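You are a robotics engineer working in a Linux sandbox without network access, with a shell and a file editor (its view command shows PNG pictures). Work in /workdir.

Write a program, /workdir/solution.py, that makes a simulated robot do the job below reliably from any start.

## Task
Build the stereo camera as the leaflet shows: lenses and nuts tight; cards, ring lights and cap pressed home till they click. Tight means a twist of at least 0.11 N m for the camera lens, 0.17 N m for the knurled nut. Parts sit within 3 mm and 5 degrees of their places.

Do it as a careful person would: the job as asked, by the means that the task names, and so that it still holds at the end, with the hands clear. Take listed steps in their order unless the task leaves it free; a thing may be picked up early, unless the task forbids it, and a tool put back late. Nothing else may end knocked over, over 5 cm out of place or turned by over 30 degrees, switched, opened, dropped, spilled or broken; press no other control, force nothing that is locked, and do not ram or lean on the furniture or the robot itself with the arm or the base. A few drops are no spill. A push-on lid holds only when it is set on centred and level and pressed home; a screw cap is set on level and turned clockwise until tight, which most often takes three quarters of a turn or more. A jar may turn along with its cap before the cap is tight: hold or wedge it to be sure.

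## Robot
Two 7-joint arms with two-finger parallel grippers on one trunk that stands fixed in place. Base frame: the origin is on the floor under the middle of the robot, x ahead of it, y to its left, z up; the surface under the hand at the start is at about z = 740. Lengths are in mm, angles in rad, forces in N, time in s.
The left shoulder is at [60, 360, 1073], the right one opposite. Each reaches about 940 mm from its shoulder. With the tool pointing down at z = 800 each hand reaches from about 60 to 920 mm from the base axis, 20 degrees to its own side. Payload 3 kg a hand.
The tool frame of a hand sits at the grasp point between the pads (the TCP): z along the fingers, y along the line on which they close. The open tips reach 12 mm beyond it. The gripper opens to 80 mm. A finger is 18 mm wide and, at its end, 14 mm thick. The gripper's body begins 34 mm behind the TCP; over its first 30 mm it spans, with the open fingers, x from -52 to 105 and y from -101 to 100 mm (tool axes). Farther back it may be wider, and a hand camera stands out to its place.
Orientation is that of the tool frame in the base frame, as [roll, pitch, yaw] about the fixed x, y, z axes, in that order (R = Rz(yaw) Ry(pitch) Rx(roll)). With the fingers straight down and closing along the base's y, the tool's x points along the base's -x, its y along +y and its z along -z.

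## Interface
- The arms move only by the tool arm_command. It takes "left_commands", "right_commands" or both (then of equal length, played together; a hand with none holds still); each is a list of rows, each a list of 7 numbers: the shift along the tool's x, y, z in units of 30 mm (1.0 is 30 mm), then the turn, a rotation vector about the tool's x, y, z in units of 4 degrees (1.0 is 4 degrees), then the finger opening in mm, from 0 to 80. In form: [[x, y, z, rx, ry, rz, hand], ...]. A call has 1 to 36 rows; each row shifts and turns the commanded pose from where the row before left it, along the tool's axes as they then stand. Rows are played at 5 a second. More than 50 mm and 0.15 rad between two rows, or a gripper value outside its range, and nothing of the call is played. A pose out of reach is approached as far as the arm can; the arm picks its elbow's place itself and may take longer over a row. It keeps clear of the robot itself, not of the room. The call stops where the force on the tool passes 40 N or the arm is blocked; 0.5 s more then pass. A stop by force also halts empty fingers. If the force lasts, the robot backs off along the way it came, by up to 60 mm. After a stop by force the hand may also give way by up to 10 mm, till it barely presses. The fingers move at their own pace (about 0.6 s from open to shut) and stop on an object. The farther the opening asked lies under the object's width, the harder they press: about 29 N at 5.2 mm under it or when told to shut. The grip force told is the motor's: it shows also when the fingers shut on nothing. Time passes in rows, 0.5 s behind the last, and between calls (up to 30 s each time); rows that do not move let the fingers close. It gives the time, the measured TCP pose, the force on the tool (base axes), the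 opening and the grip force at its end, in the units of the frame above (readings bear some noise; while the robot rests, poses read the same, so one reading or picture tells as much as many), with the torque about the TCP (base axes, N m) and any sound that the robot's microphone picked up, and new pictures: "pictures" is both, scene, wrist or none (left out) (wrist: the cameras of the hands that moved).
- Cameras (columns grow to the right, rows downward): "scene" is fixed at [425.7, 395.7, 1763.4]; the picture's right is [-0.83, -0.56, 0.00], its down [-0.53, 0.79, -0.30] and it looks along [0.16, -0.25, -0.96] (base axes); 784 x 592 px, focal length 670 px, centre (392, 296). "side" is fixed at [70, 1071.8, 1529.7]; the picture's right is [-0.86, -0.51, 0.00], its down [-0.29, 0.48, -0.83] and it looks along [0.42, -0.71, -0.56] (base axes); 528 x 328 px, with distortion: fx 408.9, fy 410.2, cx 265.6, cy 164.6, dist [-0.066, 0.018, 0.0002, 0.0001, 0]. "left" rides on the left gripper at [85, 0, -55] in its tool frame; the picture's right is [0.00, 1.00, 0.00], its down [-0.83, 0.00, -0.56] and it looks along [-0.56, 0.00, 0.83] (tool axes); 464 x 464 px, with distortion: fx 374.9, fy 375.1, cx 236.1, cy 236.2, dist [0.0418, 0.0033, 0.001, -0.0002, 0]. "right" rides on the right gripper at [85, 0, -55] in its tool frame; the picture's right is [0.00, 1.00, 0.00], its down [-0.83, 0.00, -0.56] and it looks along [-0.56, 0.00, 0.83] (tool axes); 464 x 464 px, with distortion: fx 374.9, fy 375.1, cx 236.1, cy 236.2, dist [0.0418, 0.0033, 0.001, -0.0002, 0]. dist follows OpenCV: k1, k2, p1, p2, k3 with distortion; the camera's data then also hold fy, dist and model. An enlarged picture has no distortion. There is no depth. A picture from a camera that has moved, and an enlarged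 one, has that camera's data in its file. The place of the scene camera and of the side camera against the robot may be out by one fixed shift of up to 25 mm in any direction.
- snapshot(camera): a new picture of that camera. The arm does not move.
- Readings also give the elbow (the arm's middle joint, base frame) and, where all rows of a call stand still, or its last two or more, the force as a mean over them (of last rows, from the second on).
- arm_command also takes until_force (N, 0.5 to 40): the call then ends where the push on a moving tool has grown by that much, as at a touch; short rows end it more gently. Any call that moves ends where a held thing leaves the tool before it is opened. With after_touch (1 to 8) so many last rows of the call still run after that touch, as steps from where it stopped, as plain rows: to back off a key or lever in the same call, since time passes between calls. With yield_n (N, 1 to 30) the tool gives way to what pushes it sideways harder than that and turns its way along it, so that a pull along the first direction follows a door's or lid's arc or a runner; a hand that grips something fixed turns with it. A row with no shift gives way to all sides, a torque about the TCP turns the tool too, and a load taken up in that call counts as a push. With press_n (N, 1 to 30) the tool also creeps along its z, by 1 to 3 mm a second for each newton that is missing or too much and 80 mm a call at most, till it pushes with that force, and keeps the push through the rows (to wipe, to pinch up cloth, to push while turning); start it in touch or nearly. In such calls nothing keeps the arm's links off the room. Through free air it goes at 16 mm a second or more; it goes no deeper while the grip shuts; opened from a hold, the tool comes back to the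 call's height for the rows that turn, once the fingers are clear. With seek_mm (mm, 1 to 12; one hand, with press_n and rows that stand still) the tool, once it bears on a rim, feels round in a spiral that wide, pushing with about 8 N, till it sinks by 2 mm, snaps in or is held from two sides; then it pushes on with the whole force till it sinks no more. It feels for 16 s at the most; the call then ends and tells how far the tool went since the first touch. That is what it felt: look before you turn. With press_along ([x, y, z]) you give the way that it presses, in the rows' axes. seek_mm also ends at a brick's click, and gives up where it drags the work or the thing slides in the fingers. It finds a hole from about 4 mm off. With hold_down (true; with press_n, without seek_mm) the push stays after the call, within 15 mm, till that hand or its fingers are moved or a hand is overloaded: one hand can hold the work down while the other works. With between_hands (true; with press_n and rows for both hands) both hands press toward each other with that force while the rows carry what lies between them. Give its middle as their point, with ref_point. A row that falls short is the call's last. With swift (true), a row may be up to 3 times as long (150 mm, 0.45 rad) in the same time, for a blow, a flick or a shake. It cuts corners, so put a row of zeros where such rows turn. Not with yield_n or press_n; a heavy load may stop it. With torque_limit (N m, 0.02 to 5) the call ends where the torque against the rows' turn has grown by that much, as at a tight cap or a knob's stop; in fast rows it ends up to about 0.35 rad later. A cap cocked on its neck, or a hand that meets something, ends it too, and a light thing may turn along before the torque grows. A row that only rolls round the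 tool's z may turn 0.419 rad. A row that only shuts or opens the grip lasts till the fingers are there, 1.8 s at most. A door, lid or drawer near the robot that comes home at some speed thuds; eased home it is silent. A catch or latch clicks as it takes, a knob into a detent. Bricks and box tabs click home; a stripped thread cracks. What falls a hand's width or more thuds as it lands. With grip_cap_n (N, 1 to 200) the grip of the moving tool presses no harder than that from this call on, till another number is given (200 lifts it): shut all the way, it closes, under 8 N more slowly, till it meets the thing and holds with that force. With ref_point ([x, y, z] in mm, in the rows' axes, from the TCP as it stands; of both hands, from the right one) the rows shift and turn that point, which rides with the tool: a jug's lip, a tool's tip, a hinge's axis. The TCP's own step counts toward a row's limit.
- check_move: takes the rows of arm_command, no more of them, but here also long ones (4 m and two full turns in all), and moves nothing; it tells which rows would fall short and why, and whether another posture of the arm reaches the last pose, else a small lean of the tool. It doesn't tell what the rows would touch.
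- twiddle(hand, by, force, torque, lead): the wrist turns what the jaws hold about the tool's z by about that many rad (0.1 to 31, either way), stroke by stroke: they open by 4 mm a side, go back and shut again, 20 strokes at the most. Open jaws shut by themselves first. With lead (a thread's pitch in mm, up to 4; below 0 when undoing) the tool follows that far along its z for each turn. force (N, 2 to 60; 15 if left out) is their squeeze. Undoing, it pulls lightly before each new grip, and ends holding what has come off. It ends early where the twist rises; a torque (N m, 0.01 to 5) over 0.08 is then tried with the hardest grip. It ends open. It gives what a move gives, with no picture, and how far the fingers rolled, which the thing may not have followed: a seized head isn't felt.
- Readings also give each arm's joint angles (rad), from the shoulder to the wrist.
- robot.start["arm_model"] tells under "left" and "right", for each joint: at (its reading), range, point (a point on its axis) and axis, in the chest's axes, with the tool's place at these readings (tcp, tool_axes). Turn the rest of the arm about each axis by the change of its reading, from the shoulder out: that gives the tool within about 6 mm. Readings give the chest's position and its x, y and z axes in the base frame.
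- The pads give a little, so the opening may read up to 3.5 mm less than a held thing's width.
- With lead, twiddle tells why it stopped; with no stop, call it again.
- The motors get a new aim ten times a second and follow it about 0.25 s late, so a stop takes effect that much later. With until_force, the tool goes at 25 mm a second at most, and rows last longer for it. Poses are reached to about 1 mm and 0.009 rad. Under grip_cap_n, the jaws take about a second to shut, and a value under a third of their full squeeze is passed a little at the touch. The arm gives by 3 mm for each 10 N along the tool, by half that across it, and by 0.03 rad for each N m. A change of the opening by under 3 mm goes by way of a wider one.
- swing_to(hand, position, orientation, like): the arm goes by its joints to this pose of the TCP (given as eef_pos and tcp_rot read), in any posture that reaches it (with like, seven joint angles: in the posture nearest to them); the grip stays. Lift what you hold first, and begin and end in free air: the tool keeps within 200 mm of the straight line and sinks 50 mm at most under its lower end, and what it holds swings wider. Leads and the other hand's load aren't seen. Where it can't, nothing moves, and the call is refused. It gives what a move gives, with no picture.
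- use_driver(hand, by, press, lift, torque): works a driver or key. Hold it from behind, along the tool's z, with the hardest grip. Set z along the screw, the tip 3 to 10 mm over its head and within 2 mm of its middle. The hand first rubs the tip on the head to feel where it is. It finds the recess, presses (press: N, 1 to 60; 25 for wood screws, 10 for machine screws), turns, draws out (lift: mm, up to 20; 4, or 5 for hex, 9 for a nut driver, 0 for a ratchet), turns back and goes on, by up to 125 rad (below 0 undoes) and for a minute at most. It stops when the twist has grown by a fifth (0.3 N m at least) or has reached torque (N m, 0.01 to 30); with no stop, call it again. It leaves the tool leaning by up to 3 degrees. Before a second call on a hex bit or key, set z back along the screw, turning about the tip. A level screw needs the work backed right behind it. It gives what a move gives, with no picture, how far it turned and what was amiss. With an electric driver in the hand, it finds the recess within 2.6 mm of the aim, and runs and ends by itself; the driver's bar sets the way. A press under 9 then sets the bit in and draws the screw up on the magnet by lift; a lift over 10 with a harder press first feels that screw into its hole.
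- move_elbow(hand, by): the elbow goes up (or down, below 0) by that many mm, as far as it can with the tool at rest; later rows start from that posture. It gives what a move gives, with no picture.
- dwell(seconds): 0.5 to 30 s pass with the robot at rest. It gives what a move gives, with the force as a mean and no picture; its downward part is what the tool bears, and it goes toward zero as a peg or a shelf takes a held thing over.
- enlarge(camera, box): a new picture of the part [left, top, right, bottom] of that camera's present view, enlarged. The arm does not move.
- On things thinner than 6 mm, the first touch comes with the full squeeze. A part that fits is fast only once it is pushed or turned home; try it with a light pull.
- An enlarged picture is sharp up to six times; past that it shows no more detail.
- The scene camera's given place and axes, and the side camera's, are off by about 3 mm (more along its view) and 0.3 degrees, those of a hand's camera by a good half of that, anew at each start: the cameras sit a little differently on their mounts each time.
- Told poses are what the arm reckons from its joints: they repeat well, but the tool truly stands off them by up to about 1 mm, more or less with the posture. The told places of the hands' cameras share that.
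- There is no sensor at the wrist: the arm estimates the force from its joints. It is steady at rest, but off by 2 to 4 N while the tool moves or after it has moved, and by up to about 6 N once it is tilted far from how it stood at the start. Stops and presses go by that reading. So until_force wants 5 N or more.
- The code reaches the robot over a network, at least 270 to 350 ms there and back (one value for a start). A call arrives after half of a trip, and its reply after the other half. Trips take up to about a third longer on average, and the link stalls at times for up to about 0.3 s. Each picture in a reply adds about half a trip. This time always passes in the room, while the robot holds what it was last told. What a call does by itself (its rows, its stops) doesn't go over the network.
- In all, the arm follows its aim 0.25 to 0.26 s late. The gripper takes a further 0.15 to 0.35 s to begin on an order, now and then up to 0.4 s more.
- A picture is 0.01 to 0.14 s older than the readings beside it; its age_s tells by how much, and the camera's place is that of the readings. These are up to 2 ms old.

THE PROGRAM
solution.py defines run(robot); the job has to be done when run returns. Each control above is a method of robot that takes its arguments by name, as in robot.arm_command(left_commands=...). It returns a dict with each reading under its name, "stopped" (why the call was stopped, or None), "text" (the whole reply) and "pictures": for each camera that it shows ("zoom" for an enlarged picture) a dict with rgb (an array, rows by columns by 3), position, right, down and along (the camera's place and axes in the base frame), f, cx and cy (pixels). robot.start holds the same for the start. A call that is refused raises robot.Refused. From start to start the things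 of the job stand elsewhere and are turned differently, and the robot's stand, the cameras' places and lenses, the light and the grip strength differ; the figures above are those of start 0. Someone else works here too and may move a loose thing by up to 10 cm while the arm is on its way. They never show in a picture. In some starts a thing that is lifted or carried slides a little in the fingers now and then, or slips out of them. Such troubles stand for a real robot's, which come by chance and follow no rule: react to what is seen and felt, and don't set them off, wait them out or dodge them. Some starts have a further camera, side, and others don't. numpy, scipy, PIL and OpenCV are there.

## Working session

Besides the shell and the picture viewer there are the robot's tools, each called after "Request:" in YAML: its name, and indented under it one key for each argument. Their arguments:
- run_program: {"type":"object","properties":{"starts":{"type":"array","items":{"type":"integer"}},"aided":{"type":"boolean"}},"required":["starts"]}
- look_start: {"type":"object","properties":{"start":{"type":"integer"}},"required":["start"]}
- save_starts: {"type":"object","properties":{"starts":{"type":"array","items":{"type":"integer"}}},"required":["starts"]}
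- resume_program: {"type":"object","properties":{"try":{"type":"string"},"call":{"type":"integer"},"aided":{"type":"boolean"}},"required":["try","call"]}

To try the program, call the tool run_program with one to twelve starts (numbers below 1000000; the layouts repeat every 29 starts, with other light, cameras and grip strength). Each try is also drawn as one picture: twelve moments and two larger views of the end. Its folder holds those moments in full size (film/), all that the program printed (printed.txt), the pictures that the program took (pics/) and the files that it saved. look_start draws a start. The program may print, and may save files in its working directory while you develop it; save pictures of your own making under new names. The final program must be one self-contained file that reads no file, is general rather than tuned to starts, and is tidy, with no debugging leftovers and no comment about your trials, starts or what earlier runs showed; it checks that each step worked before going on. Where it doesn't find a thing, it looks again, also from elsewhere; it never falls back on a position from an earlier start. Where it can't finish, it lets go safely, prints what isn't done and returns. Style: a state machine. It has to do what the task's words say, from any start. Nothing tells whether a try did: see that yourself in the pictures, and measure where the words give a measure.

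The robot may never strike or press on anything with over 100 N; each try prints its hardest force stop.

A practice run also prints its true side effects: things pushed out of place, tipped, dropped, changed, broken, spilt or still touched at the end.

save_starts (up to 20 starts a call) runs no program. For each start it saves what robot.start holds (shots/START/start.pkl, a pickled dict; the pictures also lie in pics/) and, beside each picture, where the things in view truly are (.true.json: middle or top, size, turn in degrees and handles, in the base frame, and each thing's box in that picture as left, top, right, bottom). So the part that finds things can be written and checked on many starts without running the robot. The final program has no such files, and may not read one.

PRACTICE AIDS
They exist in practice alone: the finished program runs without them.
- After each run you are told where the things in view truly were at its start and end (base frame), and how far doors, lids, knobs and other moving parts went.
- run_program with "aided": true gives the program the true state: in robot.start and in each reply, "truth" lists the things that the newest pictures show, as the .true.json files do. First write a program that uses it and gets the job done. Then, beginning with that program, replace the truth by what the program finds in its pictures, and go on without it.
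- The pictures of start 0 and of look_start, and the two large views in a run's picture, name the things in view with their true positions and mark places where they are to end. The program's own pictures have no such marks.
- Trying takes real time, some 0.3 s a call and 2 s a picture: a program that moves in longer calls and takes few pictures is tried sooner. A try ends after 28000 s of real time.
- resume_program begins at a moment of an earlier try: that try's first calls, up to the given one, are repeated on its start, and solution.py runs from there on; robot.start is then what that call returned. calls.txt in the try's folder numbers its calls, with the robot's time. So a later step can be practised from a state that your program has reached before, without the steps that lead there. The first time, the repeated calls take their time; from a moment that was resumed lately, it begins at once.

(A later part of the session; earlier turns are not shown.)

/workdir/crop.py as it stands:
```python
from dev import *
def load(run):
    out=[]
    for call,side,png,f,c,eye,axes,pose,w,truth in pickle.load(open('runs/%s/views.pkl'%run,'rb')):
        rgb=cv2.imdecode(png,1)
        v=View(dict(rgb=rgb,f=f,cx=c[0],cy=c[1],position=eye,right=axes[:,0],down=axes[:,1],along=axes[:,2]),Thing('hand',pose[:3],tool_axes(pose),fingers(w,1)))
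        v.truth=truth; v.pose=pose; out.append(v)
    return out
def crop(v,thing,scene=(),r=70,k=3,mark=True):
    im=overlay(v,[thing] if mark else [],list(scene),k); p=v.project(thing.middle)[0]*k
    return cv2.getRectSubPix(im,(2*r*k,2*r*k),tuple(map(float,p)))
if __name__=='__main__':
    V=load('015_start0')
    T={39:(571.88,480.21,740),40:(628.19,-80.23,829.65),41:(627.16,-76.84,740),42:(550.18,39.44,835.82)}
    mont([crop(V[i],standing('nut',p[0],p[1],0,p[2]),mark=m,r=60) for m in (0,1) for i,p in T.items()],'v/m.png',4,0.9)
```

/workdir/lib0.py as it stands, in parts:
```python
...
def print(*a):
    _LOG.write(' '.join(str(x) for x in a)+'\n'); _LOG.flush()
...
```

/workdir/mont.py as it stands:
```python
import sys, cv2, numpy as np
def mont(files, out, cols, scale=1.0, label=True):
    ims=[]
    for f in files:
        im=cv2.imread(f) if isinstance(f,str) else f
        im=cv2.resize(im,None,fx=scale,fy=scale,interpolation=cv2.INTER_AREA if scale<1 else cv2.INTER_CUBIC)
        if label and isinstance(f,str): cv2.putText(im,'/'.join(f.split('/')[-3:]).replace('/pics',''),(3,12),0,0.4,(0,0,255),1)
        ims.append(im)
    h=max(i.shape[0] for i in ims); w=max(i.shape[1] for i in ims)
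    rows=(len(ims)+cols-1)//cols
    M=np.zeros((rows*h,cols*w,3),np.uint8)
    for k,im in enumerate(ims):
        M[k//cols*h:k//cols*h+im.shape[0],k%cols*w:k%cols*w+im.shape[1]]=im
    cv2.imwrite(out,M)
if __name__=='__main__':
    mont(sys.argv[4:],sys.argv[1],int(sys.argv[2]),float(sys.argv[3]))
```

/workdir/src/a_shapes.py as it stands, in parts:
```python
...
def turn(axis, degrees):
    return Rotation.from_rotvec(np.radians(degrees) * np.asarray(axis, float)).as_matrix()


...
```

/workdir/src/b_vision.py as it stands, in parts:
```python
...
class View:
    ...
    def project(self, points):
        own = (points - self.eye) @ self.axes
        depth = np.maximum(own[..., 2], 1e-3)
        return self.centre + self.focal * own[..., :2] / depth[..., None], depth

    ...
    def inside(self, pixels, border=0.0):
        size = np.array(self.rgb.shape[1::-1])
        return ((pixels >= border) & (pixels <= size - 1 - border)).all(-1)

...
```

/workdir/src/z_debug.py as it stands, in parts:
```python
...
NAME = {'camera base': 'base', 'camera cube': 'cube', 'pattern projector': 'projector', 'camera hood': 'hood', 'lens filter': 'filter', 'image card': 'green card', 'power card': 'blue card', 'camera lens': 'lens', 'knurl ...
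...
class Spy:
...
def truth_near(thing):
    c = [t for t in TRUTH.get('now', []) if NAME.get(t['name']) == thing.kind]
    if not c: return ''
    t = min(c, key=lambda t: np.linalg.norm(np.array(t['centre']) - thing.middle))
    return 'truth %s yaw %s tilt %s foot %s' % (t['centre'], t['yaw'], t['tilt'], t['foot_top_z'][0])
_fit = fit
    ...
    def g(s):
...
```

```bash
cd /workdir; for s in 0 2 3 4 5 6 10 11 13 14 15 16; do echo "-- $s: $(grep -c '   drop' runs/018_start$s/log.txt) drops; swings $(grep -c swing runs/018_start$s/log.txt); $(grep '!!' runs/018_start$s/log.txt | cut -c1-60 | tr '\n' '|')"; done; grep "   drop" runs/018_start0/log.txt | cut -c1-150; grep -h swing runs/018_start*/log.txt | head -5; tail -3 runs/018_start0/log.txt | cut -c1-300
```

```text
-- 0: 14 drops; swings 0; !! grasp Setback the fingers missed the filter |!! filter the fingers missed the filter|
-- 2: 14 drops; swings 0; 
-- 3: 11 drops; swings 1; !! lens the lens has left the fingers|!! nut the nut has left the fingers|!! cube the cube has left the fingers|
-- 4: 13 drops; swings 1; !! grasp Setback the fingers missed the lens |!! lens the fingers missed the lens|
-- 5: 14 drops; swings 0; 
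-- 6: 13 drops; swings 0; !! grasp Setback the hand met something above the filter |!! filter the hand met something above the filter|
-- 10: 12 drops; swings 1; !! grasp Setback the fingers missed the ring light |!! ring light the fingers missed the ring light|
-- 11: 10 drops; swings 0; !! cap the cap has left the fingers|!! filter the filter has left the fingers|!! green card the green card has left the fingers|!! approach Setback the cube is not where it was |!! cube the cube is not where it was|
-- 13: 10 drops; swings 0; !! ring light the ring light has left the fingers|!! lens the lens has left the fingers|!! green card the green card has left the fingers|!! cube the cube has left the fingers|
-- 14: 11 drops; swings 0; !! grasp Setback the hand met something above the cube |!! cube the hand met something above the cube|
-- 15: 12 drops; swings 0; !! lens the lens has left the fingers|!! approach Setback the blue card is not where it was |!! blue card the blue card is not where it was|
-- 16: 11 drops; swings 0; !! grasp Setback the fingers missed the ring light |!! ring light the fingers missed the ring light|!! approach Setback the ring light is not where it was |!! ring light the ring light is not where it was|!! grasp Setback the hand met something above the projector |!! projector the hand met something above the projector|
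   drop cap [720.0, -300.0, 865.13, 170.2, 70.0, 0.0] [720.2, -300.0, 864.6, 170.04, 70.02, 0.25]
   drop lens [620.0, -20.0, 865.89, 196.27, 70.0, 0.0] [619.5, -19.7, 866.2, 195.98, 70.07, -0.21]
   drop filter [540.0, -260.0, 909.31, 176.77, 100.0, 0.0] [538.8, -259.7, 907.8, 176.59, 100.07, -0.02]
   drop ring light [700.0, -260.0, 909.31, 173.88, 100.0, 0.0] [699.1, -259.2, 908.9, 174.13, 99.79, -0.1]
   drop lens [760.0, -180.0, 953.08, 179.42, 115.0, 0.0] [759.5, -180.2, 953.2, 179.65, 115.08, -0.12]
   drop ring light [740.0, -100.0, 909.31, 185.93, 100.0, 0.0] [739.6, -100.7, 909.0, 185.89, 100.19, -0.11]
   drop green card [680.0, 420.0, 953.08, -159.47, 115.0, 0.0] [680.4, 419.9, 952.7, -159.31, 114.91, 0.12]
   drop projector [660.0, 180.0, 872.07, -181.7, 70.0, 0.0] [659.7, 180.3, 872.4, -181.76, 69.9, 0.29]
   drop cube [640.0, 660.0, 865.13, -137.64, 70.0, 0.0] [640.2, 660.2, 864.4, -137.68, 69.9, 0.07]
   drop nut [700.0, 600.0, 909.31, -144.44, 100.0, 0.0] [699.9, 599.9, 908.5, -144.52, 99.78, 0.23]
   drop cube [560.0, -80.0, 953.08, -206.36, 115.0, 0.0] [560.2, -80.0, 953.1, -206.43, 114.91, 0.17]
   drop blue card [540.0, 400.0, 871.58, -160.23, 70.0, 0.0] [539.5, 400.2, 872.0, -160.58, 69.67, 0.17]
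   drop nut [580.0, 500.0, 953.08, -149.93, 115.0, 0.0] [580.4, 500.5, 952.7, -149.85, 114.8, -0.17]
   drop hood [780.0, 280.0, 998.73, -171.34, 60.0, 0.0] [780.1, 280.3, 999.1, -171.54, 59.7, 0.25]
   swing 183 393.9 right [419.9, -570.1, 1040.1] [-0.023, -0.407, -0.489, 2.532, -0.225, 0.984, -0.351] None
   swing 70 152.4 left [419.6, 570.3, 1039.8] [-0.321, -0.367, -0.201, 2.536, -0.087, 0.967, -0.461] None
   swing 190 388.7 right [419.7, -570.0, 1039.5] [-0.017, -0.405, -0.494, 2.529, -0.223, 0.99, -0.354] None
   . 273 545.4 r 11  [771.9, -261.1, 843.8] F [-1.0, 0.6, -0.9] Tz -0.05 w 80.0 0.1 q [0.1, 0.8, 0.1, 1.5, -0.1, 0.9, 1.3] 
   look 79 [771.9, -261.1, 843.8, -67.01, 0.23, 0.09]
end 545.4
```

View /workdir/runs/018_start0/film.png

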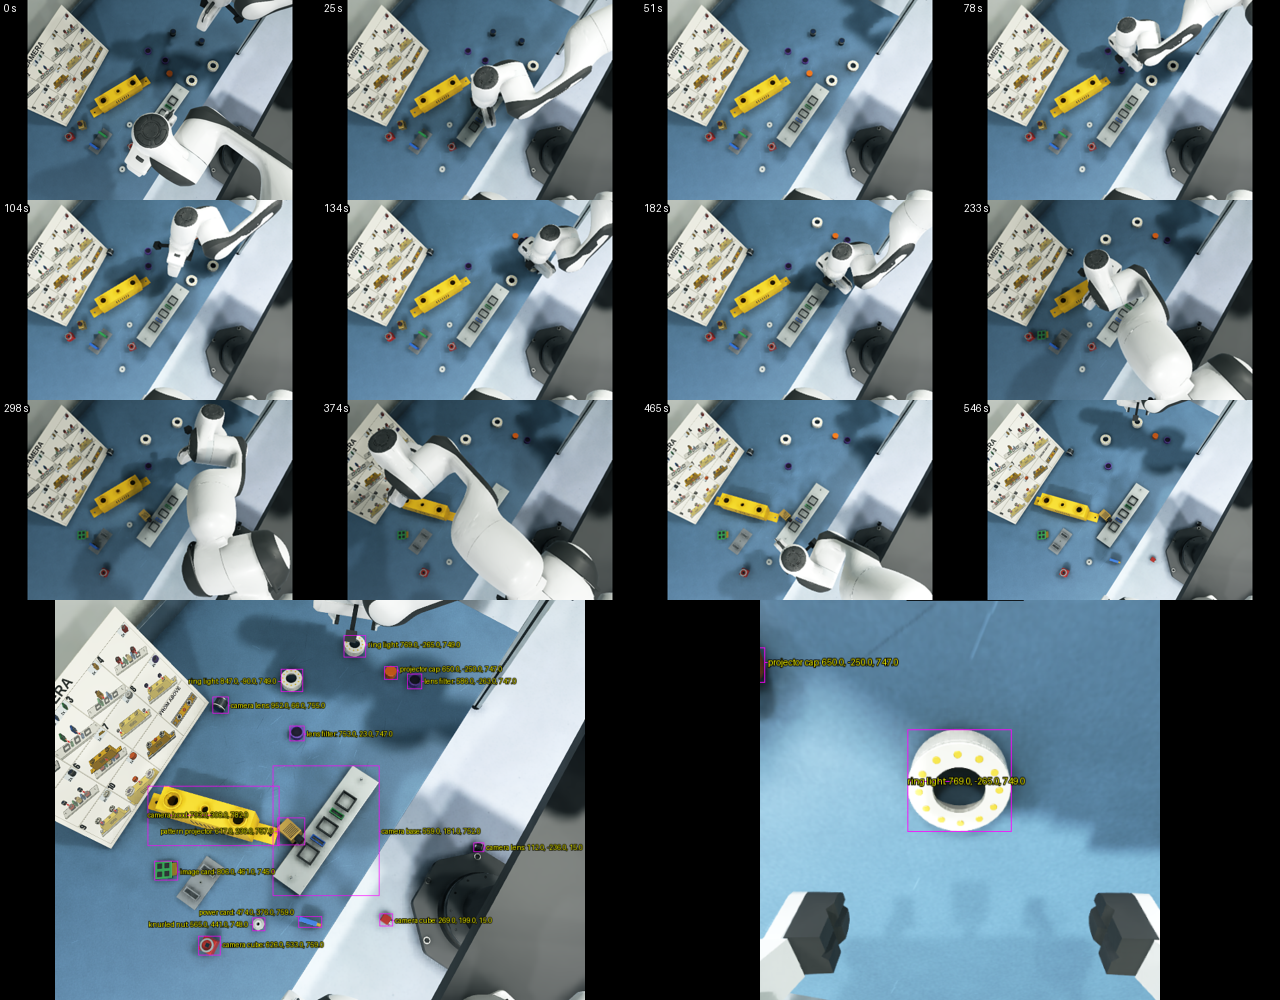

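```bash
cd /workdir; cat > drops.py <<'E'
from crop import *
RUNS=[0,2,3,4,5,6,10,11,13,14,15,16]
def cases(s):
    V=load('018_start%d'%s); D=pickle.load(open('runs/018_start%d/tags.pkl'%s,'rb'))
    sv=[V[i] for i,t in D['tags'] if t=='survey']; C=[]
    rest=[(i,t) for i,t in D['tags'] if t!='survey']
    for k in range(0,len(rest),3): C.append((rest[k][1],[V[i] for i,_ in rest[k:k+3]]))
    return sv,C,D,V
if __name__=='__main__':
    import collections
    G=collections.defaultdict(list)
    for s in RUNS:
        sv,C,D,V=cases(s)
        for t,vs in C:
            v=vs[0]; p=v.project(np.array(t['centre']))[0]
            im=cv2.getRectSubPix(v.rgb[:,:,::-1].copy(),(130,130),tuple(map(float,p)))
            cv2.putText(im,'%d t%d z%d'%(s,t['tilt'],t['foot_top_z'][0]-740),(2,12),0,.42,(0,255,255),1)
            G[NAME[t['name']].split()[-1]].append((t['tilt'],im))
    for k,l in G.items(): print(k,sorted(a for a,_ in l))
    pickle.dump(dict(G),open('/tmp/G.pkl','wb'))
    def pick(k,n):
        l=sorted(G[k],key=lambda x:x[0]); return [l[int(i)][1] for i in np.linspace(0,len(l)-1,n)]
    mont(sum([pick(k,9) for k in ('filter','light','cap','nut','lens','cube')],[]),'v/m.png',9,1.25)
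E
python drops.py
```

```text
nut [0, 0, 0, 0, 0, 77, 90, 90, 90, 90, 90, 180, 180, 180, 180, 180, 180, 180, 180, 180, 180, 180, 180]
cube [0, 0, 0, 0, 0, 0, 0, 90, 90, 90, 90, 90, 90, 90, 90, 90, 90, 90, 90, 180]
card [0, 0, 90, 90, 90, 90, 90, 90, 90, 90, 90, 90, 90, 90, 90, 90, 90, 90, 96, 99, 180, 180]
hood [0, 0, 0, 0, 0, 0, 0, 0, 0, 0, 0, 0]
projector [0, 0, 0, 79, 88, 90, 90, 90, 91, 180]
lens [0, 0, 90, 90, 90, 90, 90, 90, 90, 90, 90, 180, 180, 180, 180, 180, 180, 180]
filter [0, 0, 0, 0, 0, 0, 0, 0, 0, 0, 0, 0, 0, 0, 0, 90, 180, 180, 180, 180, 180, 180, 180, 180]
light [0, 0, 0, 0, 0, 0, 0, 0, 0, 0, 0, 0, 0, 17, 90, 180, 180, 180, 180, 180, 180, 180, 180, 180]
cap [0, 0, 0, 90, 90, 90, 180, 180, 180, 180]
```

View /workdir/v/m.png

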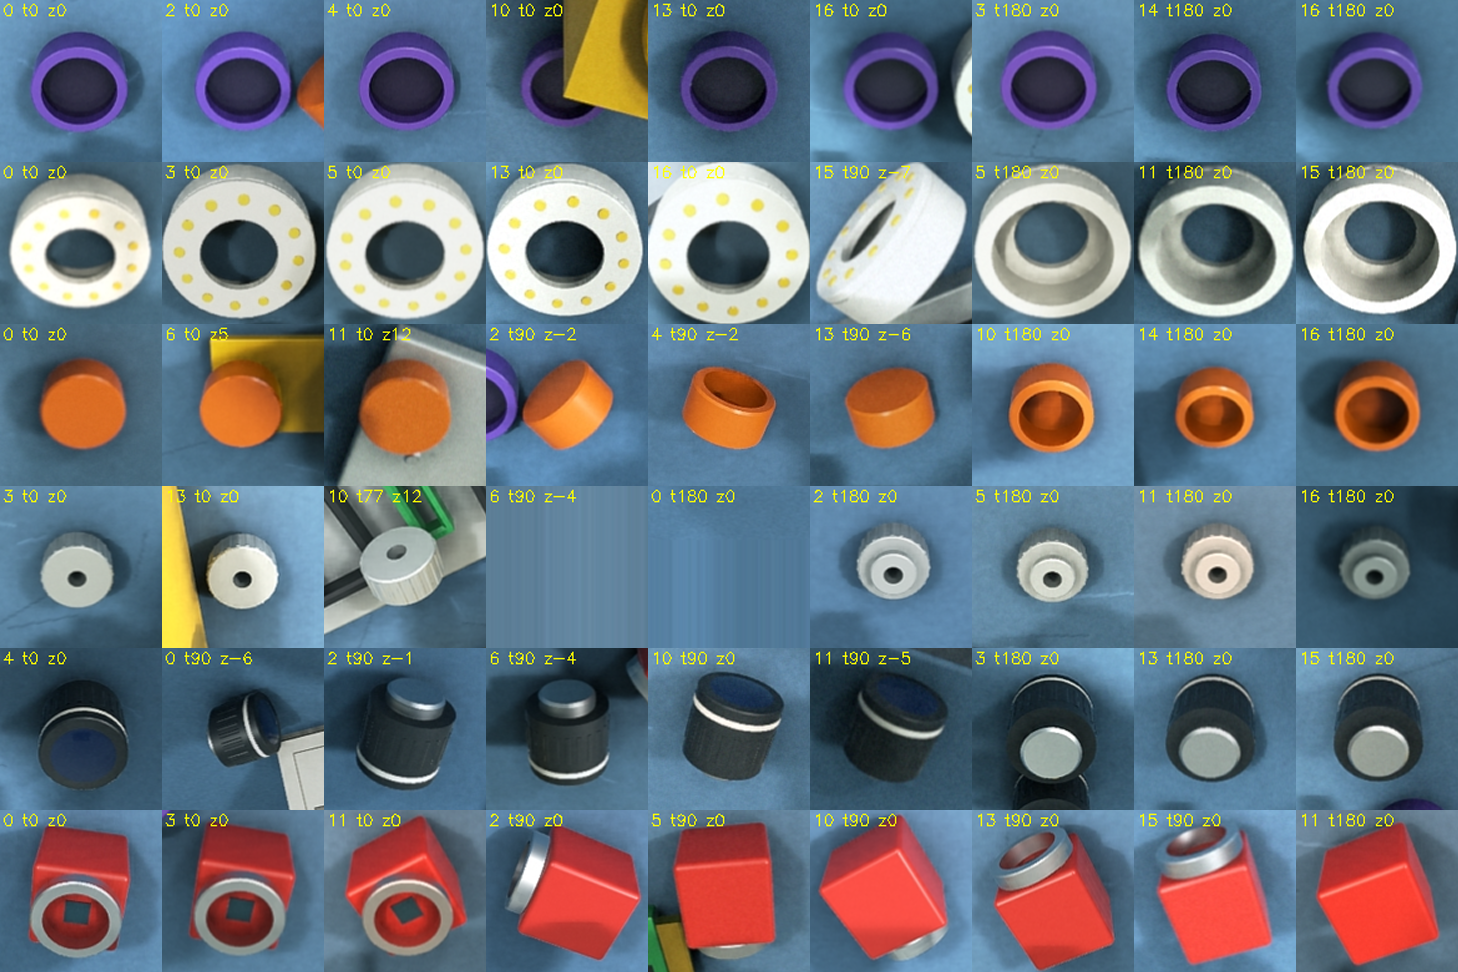

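```bash
cd /workdir; python - <<'E'
import pickle
from mont import *
G=pickle.load(open('/tmp/G.pkl','rb'))
from drops import *
ims=[];big=[]
for s in RUNS:
    sv,C,D,V=cases(s)
    for t,vs in C:
        k=NAME[t['name']]; v=vs[1]; p=v.project(np.array(t['centre']))[0]
        if not v.inside(p,40): continue
        if ('card' in k and s in(0,3,4,6,14,15,16)) or (k=='projector' and t['tilt']>5):
            im=cv2.getRectSubPix(v.rgb[:,:,::-1].copy(),(190,190),tuple(map(float,p)))
            cv2.putText(im,'%d t%d z%d'%(s,t['tilt'],t['foot_top_z'][0]-740),(2,12),0,.42,(0,255,255),1); ims.append(im)
mont(ims[:21],'v/m.png',7,1.05)
E
```

```text
(no output)
```

View /workdir/v/m.png

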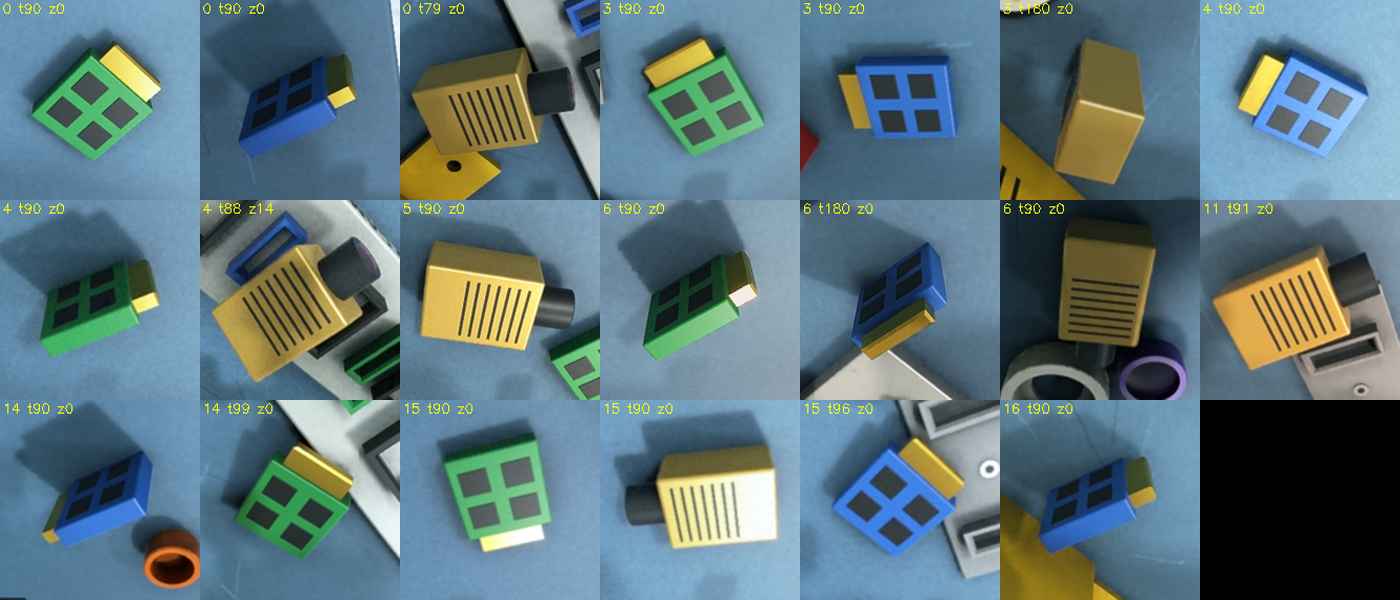

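```bash
cd /workdir; cat > rect.py <<'E'
from drops import *
def rect(v,c,z,r=32,k=5,yaw=0):
    a=np.arange(-r,r,1/k); g=np.dstack(np.meshgrid(a,-a))@turn(Z,yaw)[:2,:2].T
    p=v.project(np.dstack([g+c[:2],np.full(g.shape[:2],z)]))[0].astype(np.float32)
    im=cv2.remap(v.rgb[:,:,::-1].copy(),p,None,cv2.INTER_CUBIC)
    for t in range(-30,31,5):
        x=int((t+r)*k); cv2.line(im,(x,int(r*k)-3-3*(t%10==0)),(x,int(r*k)+3),(0,0,255),1); cv2.line(im,(int(r*k)-3-3*(t%10==0),x),(int(r*k)+3,x),(0,0,255),1)
    return im
if __name__=='__main__':
  ims=[]
  for s,kind,tilt,z in ((11,'ring light',180,757.8),(11,'ring light',180,746),(10,'cap',180,754.9),(10,'cap',180,743),(3,'blue card',90,750),(5,'projector',90,763.4),(5,'nut',180,756),(3,'cube',0,777.6)):
    for t,vs in cases(s)[1]:
        if NAME[t['name']]==kind and t['tilt']==tilt:
            print(t); c=np.array(t['centre']); v=vs[0]; d=(v.eye-c); yaw=np.degrees(np.arctan2(d[1],d[0]))+90
            print('  view elev',np.degrees(np.arctan2(d[2],np.hypot(*d[:2]))))
            ims.append(rect(v,c,z,yaw=yaw if kind in('ring light','cap','nut') else t['yaw'])); break
  mont(ims,'v/m.png',4,1.1)
E
python rect.py
```

```text
{'name': 'ring light', 'centre': [607.0, -86.0, 749.0], 'size': [54.0, 54.0, 18.0], 'yaw': 64.0, 'tilt': 180, 'foot_top_z': [740.0, 758.0]}
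  view elev 58.62781147919356
{'name': 'ring light', 'centre': [607.0, -86.0, 749.0], 'size': [54.0, 54.0, 18.0], 'yaw': 64.0, 'tilt': 180, 'foot_top_z': [740.0, 758.0]}
  view elev 58.62781147919356
{'name': 'projector cap', 'centre': [549.0, 604.0, 747.0], 'size': [30.0, 30.0, 15.0], 'yaw': 120.0, 'tilt': 180, 'foot_top_z': [740.0, 755.0]}
  view elev 60.161941992221486
{'name': 'projector cap', 'centre': [549.0, 604.0, 747.0], 'size': [30.0, 30.0, 15.0], 'yaw': 120.0, 'tilt': 180, 'foot_top_z': [740.0, 755.0]}
  view elev 60.161941992221486
{'name': 'power card', 'centre': [912.0, 456.0, 745.0], 'size': [10.0, 38.0, 48.0], 'yaw': 55.0, 'tilt': 90, 'foot_top_z': [740.0, 750.0]}
  view elev 47.87052653583273
{'name': 'pattern projector', 'centre': [746.0, 361.0, 752.0], 'size': [24.0, 34.0, 62.0], 'yaw': 126.0, 'tilt': 90, 'foot_top_z': [740.0, 764.0]}
  view elev 61.15700069539675
{'name': 'knurled nut', 'centre': [591.0, 252.0, 748.0], 'size': [25.0, 25.0, 16.0], 'yaw': 73.0, 'tilt': 180, 'foot_top_z': [740.0, 756.0]}
  view elev 60.21075245765971
{'name': 'camera cube', 'centre': [731.0, 670.0, 759.0], 'size': [30.0, 30.0, 38.0], 'yaw': -166.0, 'tilt': 0, 'foot_top_z': [740.0, 778.0]}
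  view elev 59.43470531303183
```

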